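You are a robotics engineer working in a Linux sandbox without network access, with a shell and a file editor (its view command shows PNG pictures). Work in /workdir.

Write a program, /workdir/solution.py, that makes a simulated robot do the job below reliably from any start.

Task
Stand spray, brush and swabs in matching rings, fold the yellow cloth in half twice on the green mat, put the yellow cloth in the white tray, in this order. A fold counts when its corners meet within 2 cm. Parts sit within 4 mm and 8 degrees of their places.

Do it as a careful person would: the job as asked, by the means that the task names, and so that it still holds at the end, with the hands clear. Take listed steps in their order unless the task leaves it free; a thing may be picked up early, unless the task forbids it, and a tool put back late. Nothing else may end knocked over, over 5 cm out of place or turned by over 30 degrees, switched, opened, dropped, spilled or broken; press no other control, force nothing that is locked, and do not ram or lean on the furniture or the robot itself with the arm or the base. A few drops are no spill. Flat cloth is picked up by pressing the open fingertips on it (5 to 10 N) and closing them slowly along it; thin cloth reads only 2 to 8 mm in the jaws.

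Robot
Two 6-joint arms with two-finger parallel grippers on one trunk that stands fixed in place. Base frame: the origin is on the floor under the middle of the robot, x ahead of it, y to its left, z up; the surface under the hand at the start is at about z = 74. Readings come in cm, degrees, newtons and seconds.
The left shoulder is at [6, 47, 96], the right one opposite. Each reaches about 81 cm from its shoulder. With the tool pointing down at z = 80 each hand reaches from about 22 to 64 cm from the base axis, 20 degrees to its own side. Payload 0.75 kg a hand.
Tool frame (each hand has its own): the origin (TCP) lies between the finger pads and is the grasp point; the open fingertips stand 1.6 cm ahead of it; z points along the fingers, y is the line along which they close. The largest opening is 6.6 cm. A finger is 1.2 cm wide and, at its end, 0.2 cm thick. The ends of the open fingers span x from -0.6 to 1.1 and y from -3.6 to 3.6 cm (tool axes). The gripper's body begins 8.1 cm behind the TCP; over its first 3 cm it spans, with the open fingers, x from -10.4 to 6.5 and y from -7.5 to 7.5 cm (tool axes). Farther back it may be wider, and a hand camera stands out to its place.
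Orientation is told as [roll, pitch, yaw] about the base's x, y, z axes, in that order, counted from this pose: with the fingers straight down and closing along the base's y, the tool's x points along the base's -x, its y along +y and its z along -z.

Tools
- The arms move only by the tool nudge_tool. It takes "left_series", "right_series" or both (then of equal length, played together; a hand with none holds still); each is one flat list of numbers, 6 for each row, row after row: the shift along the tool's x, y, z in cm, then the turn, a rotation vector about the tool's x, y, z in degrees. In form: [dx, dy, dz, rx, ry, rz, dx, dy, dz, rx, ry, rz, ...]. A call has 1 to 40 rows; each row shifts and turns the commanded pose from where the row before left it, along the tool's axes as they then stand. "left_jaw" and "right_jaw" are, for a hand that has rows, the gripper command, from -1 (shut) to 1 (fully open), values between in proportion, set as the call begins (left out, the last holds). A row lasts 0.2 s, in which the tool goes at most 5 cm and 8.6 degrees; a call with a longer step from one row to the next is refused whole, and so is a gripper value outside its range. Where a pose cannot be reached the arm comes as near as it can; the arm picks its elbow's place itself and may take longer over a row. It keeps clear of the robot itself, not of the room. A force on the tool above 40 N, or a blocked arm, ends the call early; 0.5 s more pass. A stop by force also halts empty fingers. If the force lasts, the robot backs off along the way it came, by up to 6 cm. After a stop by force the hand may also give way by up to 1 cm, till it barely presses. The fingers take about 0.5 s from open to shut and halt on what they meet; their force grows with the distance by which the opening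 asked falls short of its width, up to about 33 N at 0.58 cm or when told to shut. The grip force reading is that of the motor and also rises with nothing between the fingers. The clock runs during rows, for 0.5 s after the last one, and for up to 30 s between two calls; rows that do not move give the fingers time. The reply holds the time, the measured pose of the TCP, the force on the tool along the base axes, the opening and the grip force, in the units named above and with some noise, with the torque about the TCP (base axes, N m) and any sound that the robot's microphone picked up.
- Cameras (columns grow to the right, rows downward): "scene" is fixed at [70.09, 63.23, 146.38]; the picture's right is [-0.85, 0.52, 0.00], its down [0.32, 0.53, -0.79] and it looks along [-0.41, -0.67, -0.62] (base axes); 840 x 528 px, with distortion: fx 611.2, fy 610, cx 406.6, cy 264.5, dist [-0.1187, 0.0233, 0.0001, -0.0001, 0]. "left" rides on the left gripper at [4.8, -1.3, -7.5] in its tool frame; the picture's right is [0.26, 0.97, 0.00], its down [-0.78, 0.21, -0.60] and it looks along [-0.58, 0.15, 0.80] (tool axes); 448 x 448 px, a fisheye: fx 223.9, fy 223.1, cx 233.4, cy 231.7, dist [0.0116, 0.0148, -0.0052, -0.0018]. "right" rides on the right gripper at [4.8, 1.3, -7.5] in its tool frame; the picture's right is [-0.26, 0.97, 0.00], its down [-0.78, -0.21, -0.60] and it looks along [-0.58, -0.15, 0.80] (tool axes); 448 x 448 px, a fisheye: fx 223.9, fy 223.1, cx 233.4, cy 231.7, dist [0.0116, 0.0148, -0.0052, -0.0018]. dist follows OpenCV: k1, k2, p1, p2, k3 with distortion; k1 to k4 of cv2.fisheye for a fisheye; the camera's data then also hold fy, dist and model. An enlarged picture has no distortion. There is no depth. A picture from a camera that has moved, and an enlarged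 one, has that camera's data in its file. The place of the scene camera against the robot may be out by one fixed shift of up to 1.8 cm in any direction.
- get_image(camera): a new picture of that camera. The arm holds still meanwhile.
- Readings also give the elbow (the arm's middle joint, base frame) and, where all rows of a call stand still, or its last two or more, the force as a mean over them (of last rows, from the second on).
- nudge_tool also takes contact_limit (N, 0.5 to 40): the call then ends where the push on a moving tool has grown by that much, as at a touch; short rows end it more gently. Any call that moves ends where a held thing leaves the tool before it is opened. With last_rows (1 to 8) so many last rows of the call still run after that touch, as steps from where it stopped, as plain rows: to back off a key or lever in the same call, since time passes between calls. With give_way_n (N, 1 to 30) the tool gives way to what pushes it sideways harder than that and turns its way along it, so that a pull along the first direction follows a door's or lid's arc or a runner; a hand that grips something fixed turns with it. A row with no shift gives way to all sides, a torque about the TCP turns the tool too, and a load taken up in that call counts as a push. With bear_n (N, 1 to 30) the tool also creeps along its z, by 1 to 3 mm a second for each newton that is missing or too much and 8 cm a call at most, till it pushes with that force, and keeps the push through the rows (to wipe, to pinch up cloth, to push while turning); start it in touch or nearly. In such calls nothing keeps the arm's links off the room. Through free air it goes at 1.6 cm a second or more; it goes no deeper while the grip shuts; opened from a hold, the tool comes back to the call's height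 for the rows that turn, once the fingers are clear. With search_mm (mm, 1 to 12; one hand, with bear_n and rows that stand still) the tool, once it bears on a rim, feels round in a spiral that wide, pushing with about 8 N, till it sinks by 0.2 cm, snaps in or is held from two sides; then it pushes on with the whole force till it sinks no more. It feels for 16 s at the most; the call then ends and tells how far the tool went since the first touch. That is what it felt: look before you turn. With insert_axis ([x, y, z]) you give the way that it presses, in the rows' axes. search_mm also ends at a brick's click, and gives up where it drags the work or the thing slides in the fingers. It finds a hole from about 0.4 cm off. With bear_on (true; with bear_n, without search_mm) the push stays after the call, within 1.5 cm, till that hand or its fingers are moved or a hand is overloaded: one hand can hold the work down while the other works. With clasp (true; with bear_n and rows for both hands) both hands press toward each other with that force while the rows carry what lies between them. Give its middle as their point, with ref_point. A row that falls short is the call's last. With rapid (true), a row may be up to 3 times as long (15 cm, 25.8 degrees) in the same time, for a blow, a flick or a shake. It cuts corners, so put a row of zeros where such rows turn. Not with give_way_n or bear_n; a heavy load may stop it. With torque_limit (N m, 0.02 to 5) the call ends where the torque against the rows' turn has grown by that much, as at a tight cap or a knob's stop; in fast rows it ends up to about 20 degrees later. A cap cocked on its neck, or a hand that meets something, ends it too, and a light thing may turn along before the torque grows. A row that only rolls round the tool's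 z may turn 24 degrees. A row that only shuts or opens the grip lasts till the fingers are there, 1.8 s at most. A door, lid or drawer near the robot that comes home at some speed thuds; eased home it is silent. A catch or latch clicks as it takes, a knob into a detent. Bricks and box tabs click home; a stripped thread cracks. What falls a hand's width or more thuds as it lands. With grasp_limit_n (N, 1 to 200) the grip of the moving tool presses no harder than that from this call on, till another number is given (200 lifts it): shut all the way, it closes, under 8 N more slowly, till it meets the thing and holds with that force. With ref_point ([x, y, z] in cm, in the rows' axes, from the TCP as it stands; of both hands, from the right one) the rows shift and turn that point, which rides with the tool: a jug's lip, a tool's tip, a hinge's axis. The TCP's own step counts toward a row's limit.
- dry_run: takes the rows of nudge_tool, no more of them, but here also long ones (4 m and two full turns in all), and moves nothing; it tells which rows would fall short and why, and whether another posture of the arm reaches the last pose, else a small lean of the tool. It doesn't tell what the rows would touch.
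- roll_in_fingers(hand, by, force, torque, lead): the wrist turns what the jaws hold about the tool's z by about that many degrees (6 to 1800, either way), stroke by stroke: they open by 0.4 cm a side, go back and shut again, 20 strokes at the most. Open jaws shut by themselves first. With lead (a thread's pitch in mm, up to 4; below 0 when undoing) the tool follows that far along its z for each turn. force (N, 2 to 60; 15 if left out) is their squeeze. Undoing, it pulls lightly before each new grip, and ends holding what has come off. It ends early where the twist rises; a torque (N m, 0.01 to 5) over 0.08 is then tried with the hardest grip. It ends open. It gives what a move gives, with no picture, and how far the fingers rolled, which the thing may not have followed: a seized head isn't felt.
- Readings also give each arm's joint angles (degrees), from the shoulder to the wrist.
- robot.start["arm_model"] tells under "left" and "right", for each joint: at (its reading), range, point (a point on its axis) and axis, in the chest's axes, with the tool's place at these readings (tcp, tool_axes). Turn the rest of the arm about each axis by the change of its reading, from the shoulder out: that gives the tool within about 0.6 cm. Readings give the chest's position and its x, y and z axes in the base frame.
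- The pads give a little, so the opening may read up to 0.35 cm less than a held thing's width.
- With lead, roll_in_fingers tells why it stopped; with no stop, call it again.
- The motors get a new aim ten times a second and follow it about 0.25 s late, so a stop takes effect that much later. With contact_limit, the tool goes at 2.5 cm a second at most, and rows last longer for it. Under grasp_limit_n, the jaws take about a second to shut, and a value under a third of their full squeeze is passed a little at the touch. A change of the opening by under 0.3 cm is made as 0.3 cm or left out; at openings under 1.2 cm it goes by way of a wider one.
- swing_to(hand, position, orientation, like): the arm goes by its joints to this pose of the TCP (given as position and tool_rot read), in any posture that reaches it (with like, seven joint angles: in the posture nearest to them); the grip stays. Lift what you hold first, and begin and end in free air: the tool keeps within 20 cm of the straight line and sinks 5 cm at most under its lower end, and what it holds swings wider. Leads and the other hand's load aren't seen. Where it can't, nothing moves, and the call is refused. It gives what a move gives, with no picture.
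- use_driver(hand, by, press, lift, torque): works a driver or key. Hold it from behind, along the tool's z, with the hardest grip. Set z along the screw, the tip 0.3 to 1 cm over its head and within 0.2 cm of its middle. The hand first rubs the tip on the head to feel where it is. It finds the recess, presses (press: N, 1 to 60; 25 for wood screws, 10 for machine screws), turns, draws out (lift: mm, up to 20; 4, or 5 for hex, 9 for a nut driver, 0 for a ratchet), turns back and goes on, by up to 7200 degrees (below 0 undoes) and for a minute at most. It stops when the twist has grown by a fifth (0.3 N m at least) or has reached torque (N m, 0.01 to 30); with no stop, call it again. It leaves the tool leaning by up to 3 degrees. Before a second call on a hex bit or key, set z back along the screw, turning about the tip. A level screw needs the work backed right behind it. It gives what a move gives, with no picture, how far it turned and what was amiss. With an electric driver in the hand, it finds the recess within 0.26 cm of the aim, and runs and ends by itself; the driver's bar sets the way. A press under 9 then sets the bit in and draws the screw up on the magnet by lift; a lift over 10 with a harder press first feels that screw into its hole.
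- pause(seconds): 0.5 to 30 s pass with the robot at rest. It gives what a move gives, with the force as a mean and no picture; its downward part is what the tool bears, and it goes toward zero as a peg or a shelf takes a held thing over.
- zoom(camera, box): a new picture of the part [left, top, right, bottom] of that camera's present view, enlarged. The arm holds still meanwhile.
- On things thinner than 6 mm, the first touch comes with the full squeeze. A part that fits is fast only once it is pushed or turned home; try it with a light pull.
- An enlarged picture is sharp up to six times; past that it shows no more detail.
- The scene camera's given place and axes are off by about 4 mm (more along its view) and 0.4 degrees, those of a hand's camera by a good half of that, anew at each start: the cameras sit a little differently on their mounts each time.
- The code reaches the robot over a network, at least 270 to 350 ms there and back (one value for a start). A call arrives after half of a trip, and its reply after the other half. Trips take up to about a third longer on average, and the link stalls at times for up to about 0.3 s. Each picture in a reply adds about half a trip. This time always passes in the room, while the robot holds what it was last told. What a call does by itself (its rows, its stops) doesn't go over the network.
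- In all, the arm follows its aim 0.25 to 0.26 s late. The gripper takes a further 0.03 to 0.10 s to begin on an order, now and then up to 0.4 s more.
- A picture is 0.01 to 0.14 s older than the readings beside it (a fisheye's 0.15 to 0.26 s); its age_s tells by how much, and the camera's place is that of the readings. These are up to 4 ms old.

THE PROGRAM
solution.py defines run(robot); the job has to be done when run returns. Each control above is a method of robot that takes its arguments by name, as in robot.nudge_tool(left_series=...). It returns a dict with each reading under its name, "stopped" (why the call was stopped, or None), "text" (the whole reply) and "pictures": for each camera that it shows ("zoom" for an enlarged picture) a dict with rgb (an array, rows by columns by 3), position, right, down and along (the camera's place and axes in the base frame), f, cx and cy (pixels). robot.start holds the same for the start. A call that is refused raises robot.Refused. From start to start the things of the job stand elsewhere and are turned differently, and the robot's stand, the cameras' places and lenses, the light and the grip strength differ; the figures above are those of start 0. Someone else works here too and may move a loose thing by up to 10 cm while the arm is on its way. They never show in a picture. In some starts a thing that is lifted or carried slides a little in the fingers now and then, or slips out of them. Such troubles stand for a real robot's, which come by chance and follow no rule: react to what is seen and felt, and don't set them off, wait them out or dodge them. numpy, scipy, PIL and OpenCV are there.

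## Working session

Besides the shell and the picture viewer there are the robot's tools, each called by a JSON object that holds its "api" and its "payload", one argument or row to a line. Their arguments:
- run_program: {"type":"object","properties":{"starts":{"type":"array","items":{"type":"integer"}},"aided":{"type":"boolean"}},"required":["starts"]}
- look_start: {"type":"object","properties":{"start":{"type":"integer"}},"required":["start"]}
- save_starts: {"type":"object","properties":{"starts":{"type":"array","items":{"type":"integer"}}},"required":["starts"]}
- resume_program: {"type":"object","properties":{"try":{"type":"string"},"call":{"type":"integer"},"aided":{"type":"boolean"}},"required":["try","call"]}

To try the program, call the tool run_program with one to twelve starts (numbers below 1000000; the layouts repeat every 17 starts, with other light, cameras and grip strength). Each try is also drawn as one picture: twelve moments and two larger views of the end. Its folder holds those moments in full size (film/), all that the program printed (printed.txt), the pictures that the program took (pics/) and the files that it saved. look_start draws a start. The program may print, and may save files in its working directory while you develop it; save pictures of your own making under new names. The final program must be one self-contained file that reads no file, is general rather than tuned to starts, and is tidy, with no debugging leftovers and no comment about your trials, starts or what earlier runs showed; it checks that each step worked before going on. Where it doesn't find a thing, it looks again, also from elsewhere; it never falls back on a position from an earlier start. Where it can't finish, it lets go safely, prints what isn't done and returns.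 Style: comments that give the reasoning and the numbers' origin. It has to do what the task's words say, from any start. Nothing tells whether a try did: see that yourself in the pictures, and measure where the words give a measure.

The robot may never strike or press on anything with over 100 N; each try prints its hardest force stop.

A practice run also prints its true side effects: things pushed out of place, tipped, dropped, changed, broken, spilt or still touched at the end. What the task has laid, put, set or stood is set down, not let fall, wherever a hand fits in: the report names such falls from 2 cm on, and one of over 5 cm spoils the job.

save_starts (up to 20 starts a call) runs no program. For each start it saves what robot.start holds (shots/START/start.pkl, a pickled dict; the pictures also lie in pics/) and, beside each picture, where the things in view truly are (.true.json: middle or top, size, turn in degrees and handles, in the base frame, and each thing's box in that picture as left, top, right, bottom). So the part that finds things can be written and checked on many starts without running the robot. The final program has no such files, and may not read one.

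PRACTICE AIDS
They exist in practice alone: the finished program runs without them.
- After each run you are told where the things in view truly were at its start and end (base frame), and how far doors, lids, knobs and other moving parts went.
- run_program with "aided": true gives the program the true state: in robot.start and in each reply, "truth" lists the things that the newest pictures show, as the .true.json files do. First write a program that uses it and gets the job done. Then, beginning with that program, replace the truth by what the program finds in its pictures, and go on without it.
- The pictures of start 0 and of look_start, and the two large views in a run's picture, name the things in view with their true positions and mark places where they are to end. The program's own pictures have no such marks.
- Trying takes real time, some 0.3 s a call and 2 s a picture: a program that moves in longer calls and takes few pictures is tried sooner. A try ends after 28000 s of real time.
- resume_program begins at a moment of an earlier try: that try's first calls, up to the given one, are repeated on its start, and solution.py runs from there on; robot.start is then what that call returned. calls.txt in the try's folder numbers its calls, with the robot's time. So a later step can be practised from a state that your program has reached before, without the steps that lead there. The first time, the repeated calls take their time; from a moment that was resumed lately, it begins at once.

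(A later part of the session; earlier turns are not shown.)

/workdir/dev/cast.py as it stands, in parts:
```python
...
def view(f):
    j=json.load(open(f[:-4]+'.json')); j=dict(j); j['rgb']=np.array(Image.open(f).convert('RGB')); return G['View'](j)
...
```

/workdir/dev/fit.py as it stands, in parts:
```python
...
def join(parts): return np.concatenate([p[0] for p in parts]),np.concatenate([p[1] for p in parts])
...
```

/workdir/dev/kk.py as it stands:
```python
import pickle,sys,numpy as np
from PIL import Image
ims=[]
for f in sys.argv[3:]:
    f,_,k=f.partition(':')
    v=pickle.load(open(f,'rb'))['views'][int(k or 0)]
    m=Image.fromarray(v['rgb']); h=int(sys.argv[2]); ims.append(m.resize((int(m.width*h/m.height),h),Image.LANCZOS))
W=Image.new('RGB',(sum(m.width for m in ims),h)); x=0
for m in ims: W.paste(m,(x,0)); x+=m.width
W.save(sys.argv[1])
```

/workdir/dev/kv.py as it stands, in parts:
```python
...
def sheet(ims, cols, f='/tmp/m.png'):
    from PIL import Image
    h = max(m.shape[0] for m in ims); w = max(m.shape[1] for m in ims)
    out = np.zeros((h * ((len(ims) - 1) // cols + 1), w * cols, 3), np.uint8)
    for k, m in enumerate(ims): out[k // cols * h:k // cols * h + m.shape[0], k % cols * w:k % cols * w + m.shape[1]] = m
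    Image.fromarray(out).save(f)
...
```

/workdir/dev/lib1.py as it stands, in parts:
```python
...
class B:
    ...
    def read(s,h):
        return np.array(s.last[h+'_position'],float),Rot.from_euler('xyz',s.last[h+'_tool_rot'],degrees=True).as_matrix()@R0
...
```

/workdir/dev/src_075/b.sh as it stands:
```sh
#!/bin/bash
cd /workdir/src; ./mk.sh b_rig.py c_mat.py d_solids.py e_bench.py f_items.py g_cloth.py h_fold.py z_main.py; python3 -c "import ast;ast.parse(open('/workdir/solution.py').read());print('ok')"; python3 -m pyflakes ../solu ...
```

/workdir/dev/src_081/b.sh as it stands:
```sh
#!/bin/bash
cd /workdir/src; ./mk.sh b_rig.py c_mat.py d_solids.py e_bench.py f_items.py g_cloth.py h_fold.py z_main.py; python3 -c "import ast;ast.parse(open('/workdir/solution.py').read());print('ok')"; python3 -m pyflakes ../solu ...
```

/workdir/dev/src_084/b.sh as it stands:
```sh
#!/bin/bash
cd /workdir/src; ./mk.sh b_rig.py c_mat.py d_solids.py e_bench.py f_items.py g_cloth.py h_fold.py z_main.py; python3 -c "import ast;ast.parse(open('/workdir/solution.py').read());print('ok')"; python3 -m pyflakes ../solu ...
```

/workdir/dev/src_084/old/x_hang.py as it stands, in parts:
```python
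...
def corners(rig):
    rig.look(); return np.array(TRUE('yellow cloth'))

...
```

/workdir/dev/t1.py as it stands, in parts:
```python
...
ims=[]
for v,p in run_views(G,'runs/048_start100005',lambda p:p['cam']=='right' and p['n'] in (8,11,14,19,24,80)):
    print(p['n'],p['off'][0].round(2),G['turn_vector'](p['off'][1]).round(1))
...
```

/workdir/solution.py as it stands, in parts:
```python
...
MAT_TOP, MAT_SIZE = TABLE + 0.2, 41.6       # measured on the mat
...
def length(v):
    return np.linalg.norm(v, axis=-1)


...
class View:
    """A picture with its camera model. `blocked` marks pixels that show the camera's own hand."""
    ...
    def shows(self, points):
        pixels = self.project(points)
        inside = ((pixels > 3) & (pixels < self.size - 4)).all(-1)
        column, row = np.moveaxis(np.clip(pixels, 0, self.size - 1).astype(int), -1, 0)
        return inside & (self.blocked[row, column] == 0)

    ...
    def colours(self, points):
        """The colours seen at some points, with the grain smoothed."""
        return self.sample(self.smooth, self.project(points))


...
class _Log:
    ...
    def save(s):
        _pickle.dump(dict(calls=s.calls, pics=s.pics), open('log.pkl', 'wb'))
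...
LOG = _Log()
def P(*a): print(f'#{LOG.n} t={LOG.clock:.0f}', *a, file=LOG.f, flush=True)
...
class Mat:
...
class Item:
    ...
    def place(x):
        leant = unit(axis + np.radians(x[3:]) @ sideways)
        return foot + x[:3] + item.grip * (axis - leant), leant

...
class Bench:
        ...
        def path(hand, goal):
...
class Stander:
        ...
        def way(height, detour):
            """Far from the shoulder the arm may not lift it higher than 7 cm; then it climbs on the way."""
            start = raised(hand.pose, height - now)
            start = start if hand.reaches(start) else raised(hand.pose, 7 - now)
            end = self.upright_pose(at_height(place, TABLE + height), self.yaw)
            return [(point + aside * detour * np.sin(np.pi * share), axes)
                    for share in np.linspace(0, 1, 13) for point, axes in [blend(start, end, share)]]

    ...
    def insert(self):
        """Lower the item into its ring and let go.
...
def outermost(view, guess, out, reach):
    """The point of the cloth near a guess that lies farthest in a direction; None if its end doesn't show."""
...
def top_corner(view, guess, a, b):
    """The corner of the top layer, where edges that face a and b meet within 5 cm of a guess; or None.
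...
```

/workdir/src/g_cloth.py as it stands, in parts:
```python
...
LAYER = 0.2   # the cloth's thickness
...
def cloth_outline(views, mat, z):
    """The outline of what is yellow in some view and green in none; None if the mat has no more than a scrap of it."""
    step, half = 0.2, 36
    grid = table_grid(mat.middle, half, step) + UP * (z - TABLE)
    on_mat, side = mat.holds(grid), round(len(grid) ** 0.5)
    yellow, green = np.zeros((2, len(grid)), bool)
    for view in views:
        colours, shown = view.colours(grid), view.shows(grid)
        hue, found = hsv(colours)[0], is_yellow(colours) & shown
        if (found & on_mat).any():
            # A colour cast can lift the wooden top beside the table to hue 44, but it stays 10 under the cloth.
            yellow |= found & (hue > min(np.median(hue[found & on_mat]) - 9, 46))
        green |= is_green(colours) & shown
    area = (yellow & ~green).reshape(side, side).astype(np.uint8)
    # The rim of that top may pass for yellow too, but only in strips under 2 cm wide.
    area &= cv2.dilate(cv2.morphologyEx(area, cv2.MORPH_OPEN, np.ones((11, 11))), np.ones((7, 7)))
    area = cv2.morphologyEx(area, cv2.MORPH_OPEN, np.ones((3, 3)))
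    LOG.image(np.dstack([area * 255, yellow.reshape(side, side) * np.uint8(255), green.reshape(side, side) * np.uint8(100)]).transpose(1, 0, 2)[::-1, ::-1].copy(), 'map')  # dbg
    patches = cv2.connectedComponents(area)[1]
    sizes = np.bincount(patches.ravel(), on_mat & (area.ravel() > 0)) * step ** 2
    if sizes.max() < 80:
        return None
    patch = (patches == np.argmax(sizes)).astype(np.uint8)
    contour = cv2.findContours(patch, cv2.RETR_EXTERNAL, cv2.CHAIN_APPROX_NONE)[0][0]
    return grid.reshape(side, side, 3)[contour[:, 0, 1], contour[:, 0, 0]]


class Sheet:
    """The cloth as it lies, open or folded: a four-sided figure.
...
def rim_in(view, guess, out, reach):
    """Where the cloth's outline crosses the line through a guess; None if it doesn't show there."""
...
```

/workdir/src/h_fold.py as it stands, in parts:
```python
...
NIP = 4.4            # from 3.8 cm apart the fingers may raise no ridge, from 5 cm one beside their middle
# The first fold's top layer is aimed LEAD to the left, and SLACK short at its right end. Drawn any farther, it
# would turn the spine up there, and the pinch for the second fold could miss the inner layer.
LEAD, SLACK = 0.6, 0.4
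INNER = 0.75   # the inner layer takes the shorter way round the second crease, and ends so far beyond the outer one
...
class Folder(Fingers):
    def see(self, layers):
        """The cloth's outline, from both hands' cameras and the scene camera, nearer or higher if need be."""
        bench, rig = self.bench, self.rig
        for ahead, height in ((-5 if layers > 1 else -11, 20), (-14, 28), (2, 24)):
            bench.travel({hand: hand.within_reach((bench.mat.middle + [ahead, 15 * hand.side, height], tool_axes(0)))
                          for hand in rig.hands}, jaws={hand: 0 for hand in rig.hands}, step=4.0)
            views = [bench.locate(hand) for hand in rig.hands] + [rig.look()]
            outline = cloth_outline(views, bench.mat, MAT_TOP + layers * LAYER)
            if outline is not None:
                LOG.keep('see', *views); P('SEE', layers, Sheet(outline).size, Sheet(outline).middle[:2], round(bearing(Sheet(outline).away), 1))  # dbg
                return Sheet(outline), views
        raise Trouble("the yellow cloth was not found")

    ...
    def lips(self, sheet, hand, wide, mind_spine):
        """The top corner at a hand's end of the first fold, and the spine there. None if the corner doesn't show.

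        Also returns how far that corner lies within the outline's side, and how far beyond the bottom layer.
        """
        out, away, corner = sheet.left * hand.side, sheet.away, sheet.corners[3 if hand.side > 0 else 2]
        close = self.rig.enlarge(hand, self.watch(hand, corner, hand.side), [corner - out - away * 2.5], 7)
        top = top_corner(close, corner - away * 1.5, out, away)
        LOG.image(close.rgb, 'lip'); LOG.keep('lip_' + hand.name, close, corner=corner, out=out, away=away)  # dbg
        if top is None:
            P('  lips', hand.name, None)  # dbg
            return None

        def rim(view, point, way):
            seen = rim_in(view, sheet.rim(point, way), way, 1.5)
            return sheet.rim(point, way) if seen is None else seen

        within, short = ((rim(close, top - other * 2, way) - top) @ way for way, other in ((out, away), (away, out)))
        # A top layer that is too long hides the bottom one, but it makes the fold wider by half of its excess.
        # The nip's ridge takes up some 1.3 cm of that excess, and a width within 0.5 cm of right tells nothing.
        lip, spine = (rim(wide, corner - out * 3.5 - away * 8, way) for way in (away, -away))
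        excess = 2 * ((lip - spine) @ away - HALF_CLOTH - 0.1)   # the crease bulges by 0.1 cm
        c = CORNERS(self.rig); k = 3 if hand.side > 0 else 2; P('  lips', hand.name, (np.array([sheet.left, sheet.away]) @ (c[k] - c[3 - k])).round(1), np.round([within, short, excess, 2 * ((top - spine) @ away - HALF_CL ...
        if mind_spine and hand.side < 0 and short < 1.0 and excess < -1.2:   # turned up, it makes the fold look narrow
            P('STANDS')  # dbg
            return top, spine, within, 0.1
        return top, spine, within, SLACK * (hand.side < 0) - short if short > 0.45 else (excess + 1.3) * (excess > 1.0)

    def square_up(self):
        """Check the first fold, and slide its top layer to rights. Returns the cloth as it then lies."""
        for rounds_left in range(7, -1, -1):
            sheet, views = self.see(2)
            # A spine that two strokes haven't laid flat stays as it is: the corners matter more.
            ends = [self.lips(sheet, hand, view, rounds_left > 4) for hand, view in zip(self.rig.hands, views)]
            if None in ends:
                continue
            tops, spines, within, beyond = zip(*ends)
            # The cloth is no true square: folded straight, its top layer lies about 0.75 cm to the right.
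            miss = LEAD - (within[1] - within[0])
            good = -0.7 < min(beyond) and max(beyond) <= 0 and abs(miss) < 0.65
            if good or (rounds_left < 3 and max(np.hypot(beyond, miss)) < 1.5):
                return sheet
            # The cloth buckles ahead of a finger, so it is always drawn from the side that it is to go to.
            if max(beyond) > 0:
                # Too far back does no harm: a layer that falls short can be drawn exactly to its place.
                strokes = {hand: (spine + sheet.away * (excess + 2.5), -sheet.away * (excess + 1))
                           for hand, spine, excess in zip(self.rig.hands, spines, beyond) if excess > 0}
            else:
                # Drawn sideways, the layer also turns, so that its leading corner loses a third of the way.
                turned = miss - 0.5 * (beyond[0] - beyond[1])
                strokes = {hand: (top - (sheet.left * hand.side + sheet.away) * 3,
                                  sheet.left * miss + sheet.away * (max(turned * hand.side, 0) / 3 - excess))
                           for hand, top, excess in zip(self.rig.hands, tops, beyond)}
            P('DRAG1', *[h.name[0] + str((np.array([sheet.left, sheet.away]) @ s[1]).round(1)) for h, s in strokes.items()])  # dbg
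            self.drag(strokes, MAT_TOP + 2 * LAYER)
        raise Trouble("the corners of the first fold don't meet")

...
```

```bash
cd /workdir; cat > /tmp/t.py <<'E'
import sys,pickle,numpy as np,cv2,glob,re
sys.path.insert(0,'/workdir')
import solution as S
from solution import *
def load(f):
    d=pickle.load(open(f,'rb')); vs=[]
    for w in d['views']:
        v=S.View.__new__(S.View); v.__dict__.update(w); v.smooth=cv2.GaussianBlur(v.rgb.astype(np.float32),(0,0),0.7); vs.append(v)
    return d,vs
rows=[]
for r in sorted(glob.glob('runs/092_*')+glob.glob('runs/089_*')+glob.glob('runs/086_*')):
    L=[l for l in open(r+'/out.txt') if ' lips ' in l]
    fs=sorted(glob.glob(r+'/keep_*_lip_*.pkl'))
    for f,l in zip(fs,L):
        n=[float(x) for x in re.findall(r'-?\d+\.\d*',l.split(' ',2)[2])]
        if not n: continue
        d,(v,)=load(f); c,out,away=d['corner'],d['out'],d['away']
        side=1 if 'left' in f else -1
        top=top_corner(v,c-away*1.5,out,away)
        b=outermost(v,c,out+away,3.0)
        rows.append((side,-n[0]*side,-n[1],n[2],n[3],*((np.nan,np.nan) if b is None else ((b-top)@out,(b-top)@away)),f[5:]))
pickle.dump(rows,open('/tmp/rows.pkl','wb'))
A=np.array([r[:7] for r in rows],float)
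print(len(A),np.isnan(A[:,5]).sum())
for name,m in (('left short',(A[:,0]>0)&(A[:,2]>1)),('right short',(A[:,0]<0)&(A[:,2]>1))):
    B=A[m]; print(name,len(B),'old within err',(B[:,3]-B[:,1]).mean().round(2),(B[:,3]-B[:,1]).std().round(2),'new',np.nanmean(B[:,5]-B[:,1]).round(2),np.nanstd(B[:,5]-B[:,1]).round(2),'short old',(B[:,4]-B[:,2]).mean().round(2),(B[:,4]-B[:,2]).std().round(2),'new',np.nanmean(B[:,6]-B[:,2]).round(2),np.nanstd(B[:,6]-B[:,2]).round(2))
for s in (1,-1):
  print(s); print('; '.join('%.1f %.1f: %.1f %.1f| %.1f %.1f'%r[1:7] for r in sorted(rows,key=lambda r:r[1]) if r[0]==s and r[2]<=1))
E
time python3 /tmp/t.py
```

```text
214 0
left short 36 old within err -0.56 0.4 new -0.04 0.12 short old -0.13 0.06 new -0.1 0.07
right short 46 old within err 0.84 0.41 new -0.06 0.07 short old 0.04 0.06 new -0.08 0.06
1
-0.6 0.1: -0.0 0.2| 0.1 -0.0; -0.5 -0.8: -0.0 0.1| 0.1 -0.1; -0.4 0.6: -0.1 0.6| -0.3 0.6; -0.4 0.6: -0.0 0.5| -0.2 0.5; -0.4 0.9: -0.1 0.8| -0.3 0.7; -0.4 0.5: -0.2 0.4| -0.3 0.4; -0.3 0.8: -0.1 0.6| -0.3 0.7; -0.3 0.8: -0.1 0.7| -0.3 0.7; -0.3 0.6: -0.2 0.6| -0.3 0.5; -0.3 0.8: -0.1 0.7| -0.2 0.6; -0.3 0.6: -0.0 0.4| -0.2 0.4; -0.2 0.8: -0.1 0.7| -0.2 0.7; -0.2 0.4: -0.1 0.1| -0.1 -0.0; -0.2 -0.3: 0.0 0.1| 0.0 -0.1; -0.2 0.4: 0.0 0.0| -0.0 -0.1; -0.2 0.5: 0.0 0.1| -0.2 0.2; -0.1 0.5: -0.0 0.0| -0.1 -0.0; -0.1 0.5: -0.1 0.1| -0.0 0.1; -0.1 -0.7: 0.0 0.1| 0.0 0.0; -0.1 0.7: -0.0 0.6| -0.0 0.6; -0.1 0.4: -0.0 0.0| -0.0 -0.0; -0.1 0.3: -0.1 0.1| 0.0 0.0; -0.1 0.5: 0.1 0.0| -0.0 0.1; -0.1 0.5: -0.1 0.5| 0.0 0.4; -0.0 0.1: -0.1 0.1| 0.0 0.0; 0.1 0.0: 0.0 0.2| 0.1 -0.1; 0.1 0.5: 0.0 0.5| 0.2 0.5; 0.1 0.5: 0.0 0.4| 0.2 0.4; 0.1 0.3: -0.0 0.1| 0.1 0.0; 0.2 0.5: -0.0 0.5| 0.2 0.5; 0.2 -0.8: 0.1 0.1| -0.0 -0.1; 0.2 0.5: -0.1 0.1| 0.1 0.1; 0.2 0.3: -0.0 0.1|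 0.0 0.1; 0.2 -0.2: -0.1 0.1| 0.0 -0.2; 0.2 0.2: 0.1 0.1| 0.2 -0.0; 0.2 0.1: 0.0 0.2| 0.0 0.1; 0.2 0.6: 0.0 0.5| 0.2 0.4; 0.3 0.3: 0.0 0.1| 0.2 -0.0; 0.3 0.1: 0.0 0.2| 0.2 0.0; 0.3 0.0: 0.1 0.1| 0.2 -0.2; 0.3 0.2: 0.1 0.1| 0.1 0.1; 0.3 0.1: 0.1 0.2| 0.2 -0.0; 0.3 -0.1: 0.0 0.2| 0.2 -0.1; 0.3 0.4: 0.1 -0.0| 0.1 -0.0; 0.3 0.3: 0.1 0.1| 0.2 -0.0; 0.4 0.3: 0.0 0.1| 0.2 0.0; 0.4 0.2: 0.1 0.1| 0.2 0.0; 0.4 0.1: 0.0 0.2| 0.1 0.1; 0.4 0.8: 0.0 0.7| 0.3 0.7; 0.4 0.8: 0.0 0.8| 0.3 0.8; 0.4 0.6: 0.2 0.6| 0.4 0.6; 0.4 0.5: 0.0 0.5| 0.3 0.5; 0.4 0.2: 0.0 0.1| 0.2 0.0; 0.5 0.3: 0.0 0.1| 0.1 0.1; 0.5 0.1: 0.5 0.2| 0.5 0.1; 0.5 0.2: 0.0 0.1| 0.1 0.1; 0.5 0.2: 0.4 0.1| 0.5 0.0; 0.5 0.2: 0.4 0.1| 0.6 0.0; 0.6 0.6: 0.4 0.5| 0.6 0.5; 0.6 0.1: 0.5 0.2| 0.6 0.2; 0.7 -0.0: 0.6 0.2| 0.8 -0.1; 0.8 0.3: 0.7 0.1| 0.8 0.0; 0.8 0.4: 0.7 0.2| 0.8 0.2; 0.8 0.5: 0.6 0.5| 0.8 0.5; 1.0 -0.0: 1.0 0.2| 1.0 -0.0; 1.1 0.0: 1.0 0.1| 1.2 -0.1; 1.3 -0.0: -0.0 0.2| 1.2 -0.0; 1.4 0.1: -0.1 0.3| 1.4 0.1; 1.5 0.0: 1.3 0.3| 1.5 -0.1; 2.0 -0.9: 1.9 0.2| 1.9 -1.0; 2.2 -0.1: -0.3 0.1| -0.0 -0.2
-1
-1.5 0.5: -0.0 0.5| -0.1 -0.1; -1.4 0.2: 0.1 0.4| 0.0 -0.1; -1.0 0.4: 0.1 0.4| 0.0 -0.2; -0.5 0.5: 0.1 0.3| -0.0 -0.3; -0.4 0.8: -0.1 0.8| -0.5 0.8; -0.3 0.5: 0.1 0.5| -0.3 0.4; -0.3 0.3: 0.1 0.2| -0.0 -0.2; -0.2 0.3: 0.2 0.2| -0.1 0.0; -0.2 0.4: 0.0 0.5| -0.2 0.4; -0.2 0.3: 0.1 0.1| -0.2 -0.1; -0.2 0.3: 0.1 0.2| -0.2 -0.0; -0.2 0.2: -0.0 0.1| -0.3 0.1; -0.1 0.3: 0.1 0.3| -0.1 0.1; -0.1 0.4: 0.1 0.3| -0.1 0.1; -0.1 0.3: 0.0 0.2| -0.1 0.1; -0.1 0.4: -0.1 0.6| -0.2 0.4; -0.1 0.2: 0.0 0.2| -0.1 0.1; -0.1 0.1: 0.0 0.2| -0.0 -0.0; -0.1 0.3: 0.2 0.3| 0.0 0.1; -0.1 0.3: -0.0 0.1| -0.1 0.0; -0.1 0.4: 0.1 0.1| -0.1 -0.0; -0.1 0.2: 0.1 0.1| -0.1 0.0; -0.1 0.3: 0.1 0.2| -0.1 -0.1; 0.0 0.2: 0.1 0.1| -0.1 0.0; -0.0 0.6: -0.1 0.7| 0.0 0.6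; -0.0 0.3: 0.0 0.2| -0.0 -0.0; -0.0 0.4: 0.1 -0.0| -0.1 -0.2; 0.0 0.2: 0.1 0.2| -0.0 0.1; 0.0 0.3: -0.1 0.2| -0.1 0.1; 0.1 0.2: 0.1 0.2| -0.0 0.1; 0.1 0.2: 0.0 0.2| 0.0 0.0; 0.1 -0.0: 0.1 0.1| -0.0 0.0; 0.2 -0.0: 0.1 0.2| 0.0 0.0; 0.2 0.1: 0.0 0.1| -0.0 -0.0; 0.2 0.2: 0.1 0.2| 0.0 0.1; 0.2 0.3: 0.1 0.1| 0.1 -0.0; 0.3 -0.0: 0.1 0.2| 0.0 -0.0; 0.3 0.1: 0.2 0.2| 0.1 -0.0; 0.3 0.0: 0.1 0.2| 0.1 -0.1; 0.3 0.4: 0.0 0.3| -0.0 0.1; 0.3 0.4: 0.1 0.2| 0.0 0.1; 0.3 0.5: 0.2 0.6| 0.2 0.6; 0.3 0.1: 0.1 0.1| 0.0 0.0; 0.3 -0.0: 0.1 0.2| 0.0 -0.1; 0.4 0.4: 0.1 0.1| 0.0 0.0; 0.4 0.2: 0.1 0.2| 0.1 0.0; 0.4 0.2: 0.1 0.2| 0.0 0.1; 0.4 0.1: 0.0 0.2| 0.0 -0.0; 0.4 -0.2: 0.1 0.2| -0.1 -0.0; 0.4 -0.3: 0.2 0.1| 0.0 -0.3; 0.4 0.4: 0.1 0.6| 0.2 0.4; 0.4 -0.0: 0.1 0.3| 0.1 -0.1; 0.4 0.2: 0.2 0.2| 0.1 -0.0; 0.5 0.3: 0.2 0.5| 0.3 0.4; 0.5 0.5: 0.5 0.5| 0.5 0.4; 0.5 -0.2: 0.5 0.1| 0.4 -0.3; 0.5 -0.1: 0.5 0.2| 0.4 -0.1; 0.6 -0.3: 0.2 0.2| 0.1 -0.2; 0.6 0.4: 0.6 0.4| 0.5 0.4; 0.6 -0.3: 0.7 0.2| 0.5 -0.3; 0.6 0.2: 0.5 0.2| 0.5 0.1
real	1m4.616s
user	1m3.976s
sys	0m0.230s
```

```bash
cd /workdir/src; cp ../solution.py /tmp/sol_old.py; python3 - <<'E'
import sys; sys.path.insert(0,'../dev'); from ed import sub
sub('g_cloth.py','''    """The outline of what is yellow in some view and green in none; None if the mat has no more than a scrap of it."""
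''','''    """The outline of what is yellow in some view and green in none; None if the mat has no more than a scrap of it.

    The last view, the scene camera's, may be 2 cm off where the tray hides the mat's edge. It only fills the gaps.
    """
''')
sub('g_cloth.py','''        colours, shown = view.colours(grid), view.shows(grid)
        hue, found''','''        colours, shown = view.colours(grid), view.shows(grid) & ~((yellow | green) & (view is views[-1]))
        hue, found''')
sub('h_fold.py','''        top = top_corner(close, corner - away * 1.5, out, away)
''','''        top, bottom = top_corner(close, corner - away * 1.5, out, away), outermost(close, corner, out + away, 3.0)
''')
sub('h_fold.py','''        if top is None:
            P('  lips', hand.name, None)  # dbg
            return None

        def rim(view, point, way):
            seen = rim_in(view, sheet.rim(point, way), way, 1.5)
            return sheet.rim(point, way) if seen is None else seen

        within, short = ((rim(close, top - other * 2, way) - top) @ way for way, other in ((out, away), (away, out)))
''','''        if top is None or bottom is None:
            P('  lips', hand.name, None)  # dbg
            return None

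        def rim(way):
            guess = sheet.rim(corner - out * 3.5 - away * 8, way)
            seen = rim_in(wide, guess, way, 1.5)
            return guess if seen is None else seen

        within, short = max((bottom - top) @ out, 0), (bottom - top) @ away + 0.1   # the nap blurs the corner's tip
''')
sub('h_fold.py','''        lip, spine = (rim(wide, corner - out * 3.5 - away * 8, way) for way in (away, -away))
''','''        lip, spine = rim(away), rim(-away)
''')
sub('h_fold.py','''excess < -1.2:''','''excess < -2.2:''')
sub('h_fold.py','''Also returns how far that corner lies within the outline's side, and how far beyond the bottom layer.''','''Also returns how far that corner lies to the inside of the bottom one, and how far beyond its place.''')
sub('h_fold.py','''            # The cloth is no true square: folded straight, its top layer lies about 0.75 cm to the right.
            miss = LEAD - (within[1] - within[0])
            good = -0.7 < min(beyond) and max(beyond) <= 0 and abs(miss) < 0.65
''','''            miss = within[0] - within[1] - ASIDE
            good = -0.7 < min(beyond) and max(beyond) <= 0 and abs(miss) < 0.45
''')
sub('h_fold.py','''                # Drawn sideways, the layer also turns, so that its leading corner loses a third of the way.
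''','''                # The cloth is no true square: as it is drawn out, the top layer slides to the right by an eighth of
                # the way. Drawn sideways, it also turns, so that its leading corner loses a third of the way.
                miss -= np.mean(beyond) / 8
''')
sub('h_fold.py','''# The first fold's top layer is aimed LEAD to the left, and SLACK short at its right end. Drawn any farther, it
# would turn the spine up there, and the pinch for the second fold could miss the inner layer.
LEAD, SLACK = 0.6, 0.4''','''# The first fold's top layer is left ASIDE to the right, and SLACK short at its right end. Drawn any farther, it
# would turn the spine up there, and the pinch for the second fold could miss the inner layer.
ASIDE, SLACK = 0.2, 0.4''')
E
./b.sh; cd ..; cat > /tmp/t.py <<'E'
import sys,pickle,numpy as np,cv2,glob,re
sys.path.insert(0,'/workdir'); sys.path.insert(0,'/tmp')
import solution as S, sol_old as O
from solution import *
def load(f):
    d=pickle.load(open(f,'rb')); vs=[]
    for w in d['views']:
        v=S.View.__new__(S.View); v.__dict__.update(w); v.smooth=cv2.GaussianBlur(v.rgb.astype(np.float32),(0,0),0.7); vs.append(v)
    return d,vs
E={}
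for r in sorted(glob.glob('runs/092_*')+glob.glob('runs/089_*')):
    T=open(r+'/out.txt').read()
    m=re.search(r' mat \[([^\]]*)\] (\S+)',T); mat=Mat(np.array(m[1].split(),float),float(m[2]))
    fs=sorted(glob.glob(r+'/keep_*_see.pkl'))
    for f in fs[:2]+fs[-1:]:
        n=int(re.search(r'keep_(\d+)',f)[1]); lay=int(re.search(r'#%d t=\d+ SEE (\d)'%n,T)[1])
        d,vs=load(f); C=np.array(d['truth']['own_corners']); res=[]
        for M in (O,S):
            o=M.cloth_outline(vs,mat,MAT_TOP+lay*LAYER); sh=Sheet(o)
            ks={1:[0,1,2,3],2:[2,3],4:[3]}[lay]
            res.append(max(length((C-sh.corners[k])[:,:2]).min() for k in ks))
            if M is S: M.LOG.ims[-1].tofile('/dev/null')
        E.setdefault(lay,[]).append(res)
for k,v in E.items(): v=np.array(v); print(k,'old',v[:,0].round(1),'\n  new',v[:,1].round(1))
from PIL import Image
ims=S.LOG.ims
W=Image.new('RGB',(250*8,250*5))
for i,m in enumerate(ims[-40:]): W.paste(Image.fromarray(m[55:305,55:305]),((i%8)*250,(i//8)*250))
W.save('/tmp/a.png')
E
python3 /tmp/t.py
```

```text
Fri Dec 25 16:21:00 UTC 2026
ok
python3.13: No module named pyflakes
1 old [0.9 0.7 0.3 0.7 0.4 0.9 0.8 1.1 1.  0.7 0.5 0.7 0.5 1.1 0.6 0.5 0.7 0.6 0.4 0.5 0.8 0.8 1.8 0.8] 
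  new [0.9 0.7 0.3 0.7 0.4 0.9 0.7 1.1 1.  0.7 0.5 0.7 0.5 0.6 0.6 0.5 0.7 0.6 0.4 0.5 0.8 0.5 0.5 0.8]
2 old [1.8 0.5 0.3 0.6 0.2 0.7 1.1 0.8 1.1 0.6 0.5 0.7 0.3 0.7 0.4 1.2 0.4 0.7 0.5 0.4 0.3 0.4 0.3 0.8 0.9 1.8 0.7] 
  new [0.9 0.5 0.3 0.6 0.2 0.7 0.6 0.5 0.6 0.6 0.5 0.5 0.3 0.7 0.4 0.5 0.4 0.5 0.5 0.4 0.3 0.4 0.3 0.8 0.3 0.4 0.7]
4 old [1.5 0.4 0.1 0.1 0.2 0.5 0.6 1.  0.4 0.5 0.2 0.7 0.2 0.6 0.3 0.1 0.3 0.5 0.9 0.6 0.6] 
  new [0.5 0.4 0.1 0.1 0.2 0.5 0.3 0.6 0.4 0.5 0.2 0.3 0.2 0.4 0.3 0.1 0.3 0.5 0.1 0.4 0.6]
```

View /tmp/a.png

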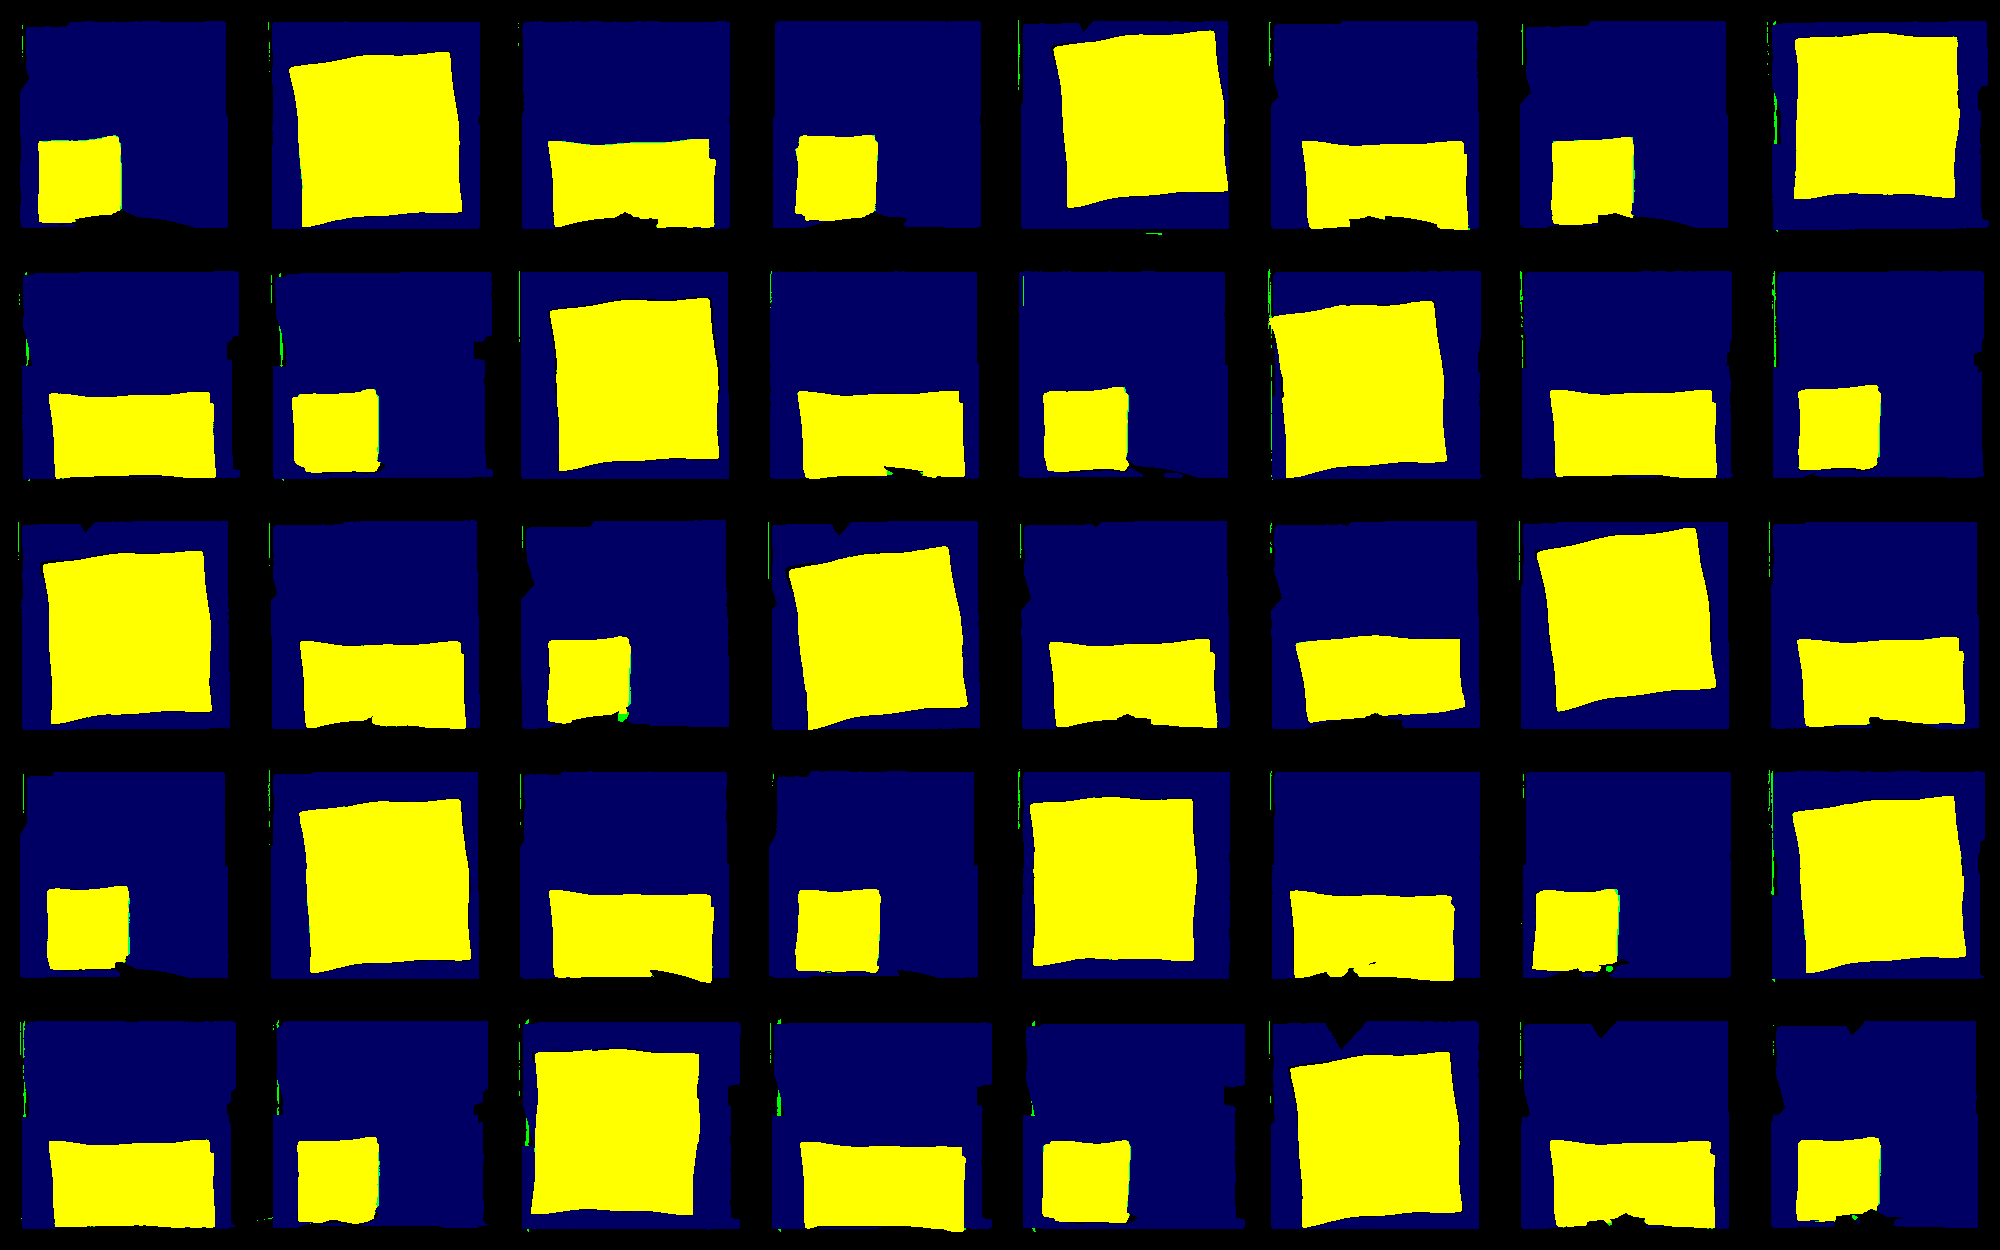

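```bash
cd /workdir; for d in runs/08[4569]_* runs/092_*; do echo -n "${d#runs/} $(grep ' rim ' $d/out.txt | head -1 | cut -d' ' -f5- | tr -s ' ');"; done | sed 's/_start100/_/g'; echo; python3 dev/kk.py /tmp/a.png 520 $(ls runs/092_start100196/keep_*_see.pkl | sed -n 3p):0 $(ls runs/092_start100196/keep_*_see.pkl | sed -n 3p):1 $(ls runs/092_start100196/keep_*_see.pkl | sed -n 3p):2
```

```text
084_105 rim [-0.24 0.16];084_109 rim [-0.1 0. ];084_111 rim [0.05 0.1 ];084_112 rim [-0.05 -0.2 ];084_119 rim [-0.35 0. ];084_120 rim [-0.35 -0.05];084_121 rim [ 0.1 -0.1];084_122 rim [ 0.15 -0.1 ];084_123 rim [-0.1 -0.05];084_124 rim [0.05 0.05];084_126 rim [0.1 0.15];084_127 rim [ 0.05 -0.1 ];085_105 rim [0.3 0. ];085_112 rim [ 0.1 -0.1];085_124 rim [-0. 0.1];085_128 rim [-0.05 0.05];085_129 rim [ 0.3 -0.06];085_130 rim [0.55 0.05];085_131 rim [-0.2 0.04];085_132 rim [0.3 0.1];085_133 rim [0.65 0.09];085_134 rim [-0.15 -0.09];085_135 rim [0.55 0.21];085_136 rim [-0.45 -0.16];086_137 rim [-0.15 0. ];086_138 rim [-0.45 -0.05];086_139 rim [0.1 0.05];086_140 rim [-1.2 -0.02];086_141 rim [0.15 0. ];086_142 rim [0.05 0.15];086_143 rim [-0.15 -0.1 ];086_144 rim [0.68 0.16];086_145 rim [ 0.2 -0.05];086_146 rim [-0.05 -0.05];086_147 rim [-0.3 0.01];086_148 rim [-0.25 -0.05];089_156 rim [0.05 0.05];089_157 rim [-0.3 -0. ];089_158 rim [0.55 0.06];089_159 rim [-0.2 -0.07];089_160 rim [ 0.1 -0.05];089_161 rim [0.25 0.06];089_162 rim [ 0.35 -0.02];089_163 rim [-0.15 -0.05];089_164 rim [ 2.05 -0.01];089_165 rim [0.38 0.15];089_166 rim [-0.49 -0.12];089_167 rim [ 0.4 -0.04];092_187 rim [0.4 0.05];092_188 rim [-0.15 0.05];092_189 rim [ 0.45 -0.04];092_190 rim [0.6 0. ];092_191 rim [ 0.4 -0.19];092_192 rim [0.85 0.07];092_193 rim [ 0.1 -0.05];092_194 rim [ 0.2 -0.1];092_196 rim [0.16 0.14];092_198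 rim [0.7 0.09];092_199 rim [-0.24 0.11];092_201 rim [-0.85 -0.15];
```

View /tmp/a.png

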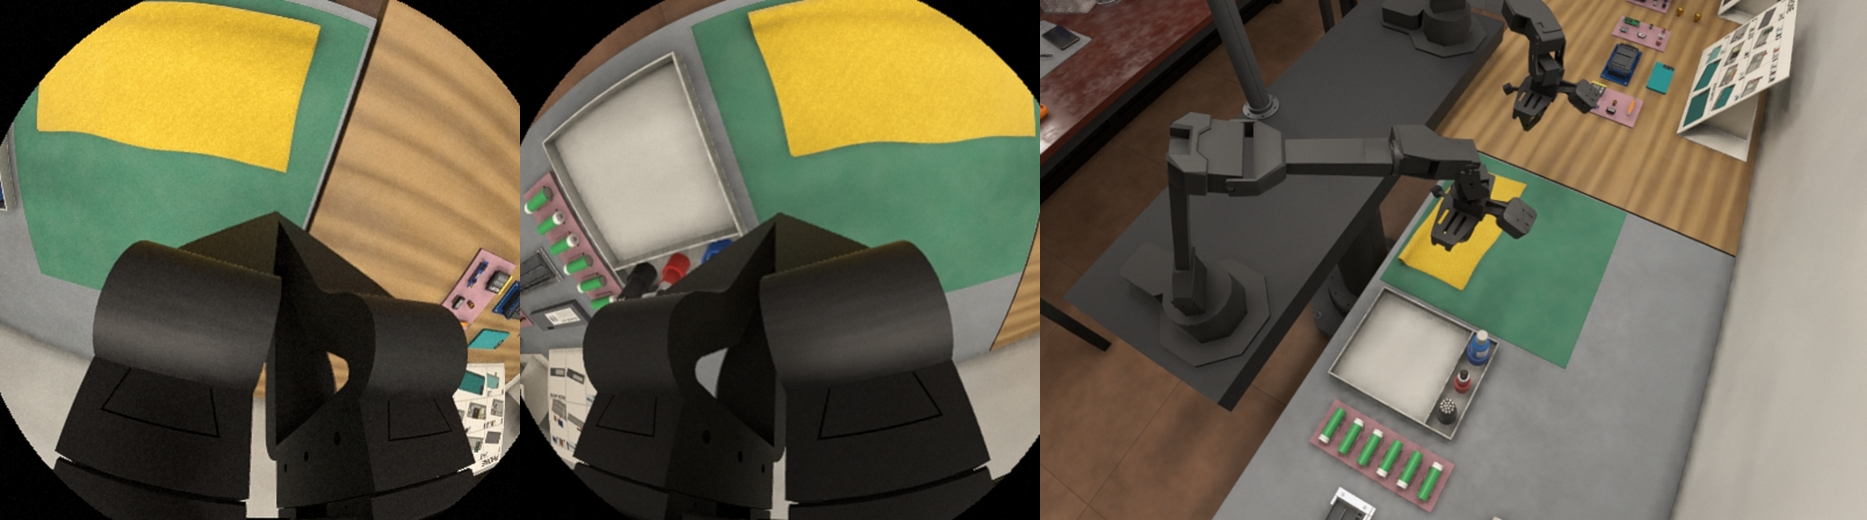

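```bash
cd /workdir/src; python3 - <<'E'
import sys; sys.path.insert(0,'../dev'); from ed import sub
sub('h_fold.py','((-5 if layers > 1 else -11, 20)','((-7 if layers > 1 else -11, 20)')
E
./b.sh
```

```text
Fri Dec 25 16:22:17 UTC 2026
ok
python3.13: No module named pyflakes
```

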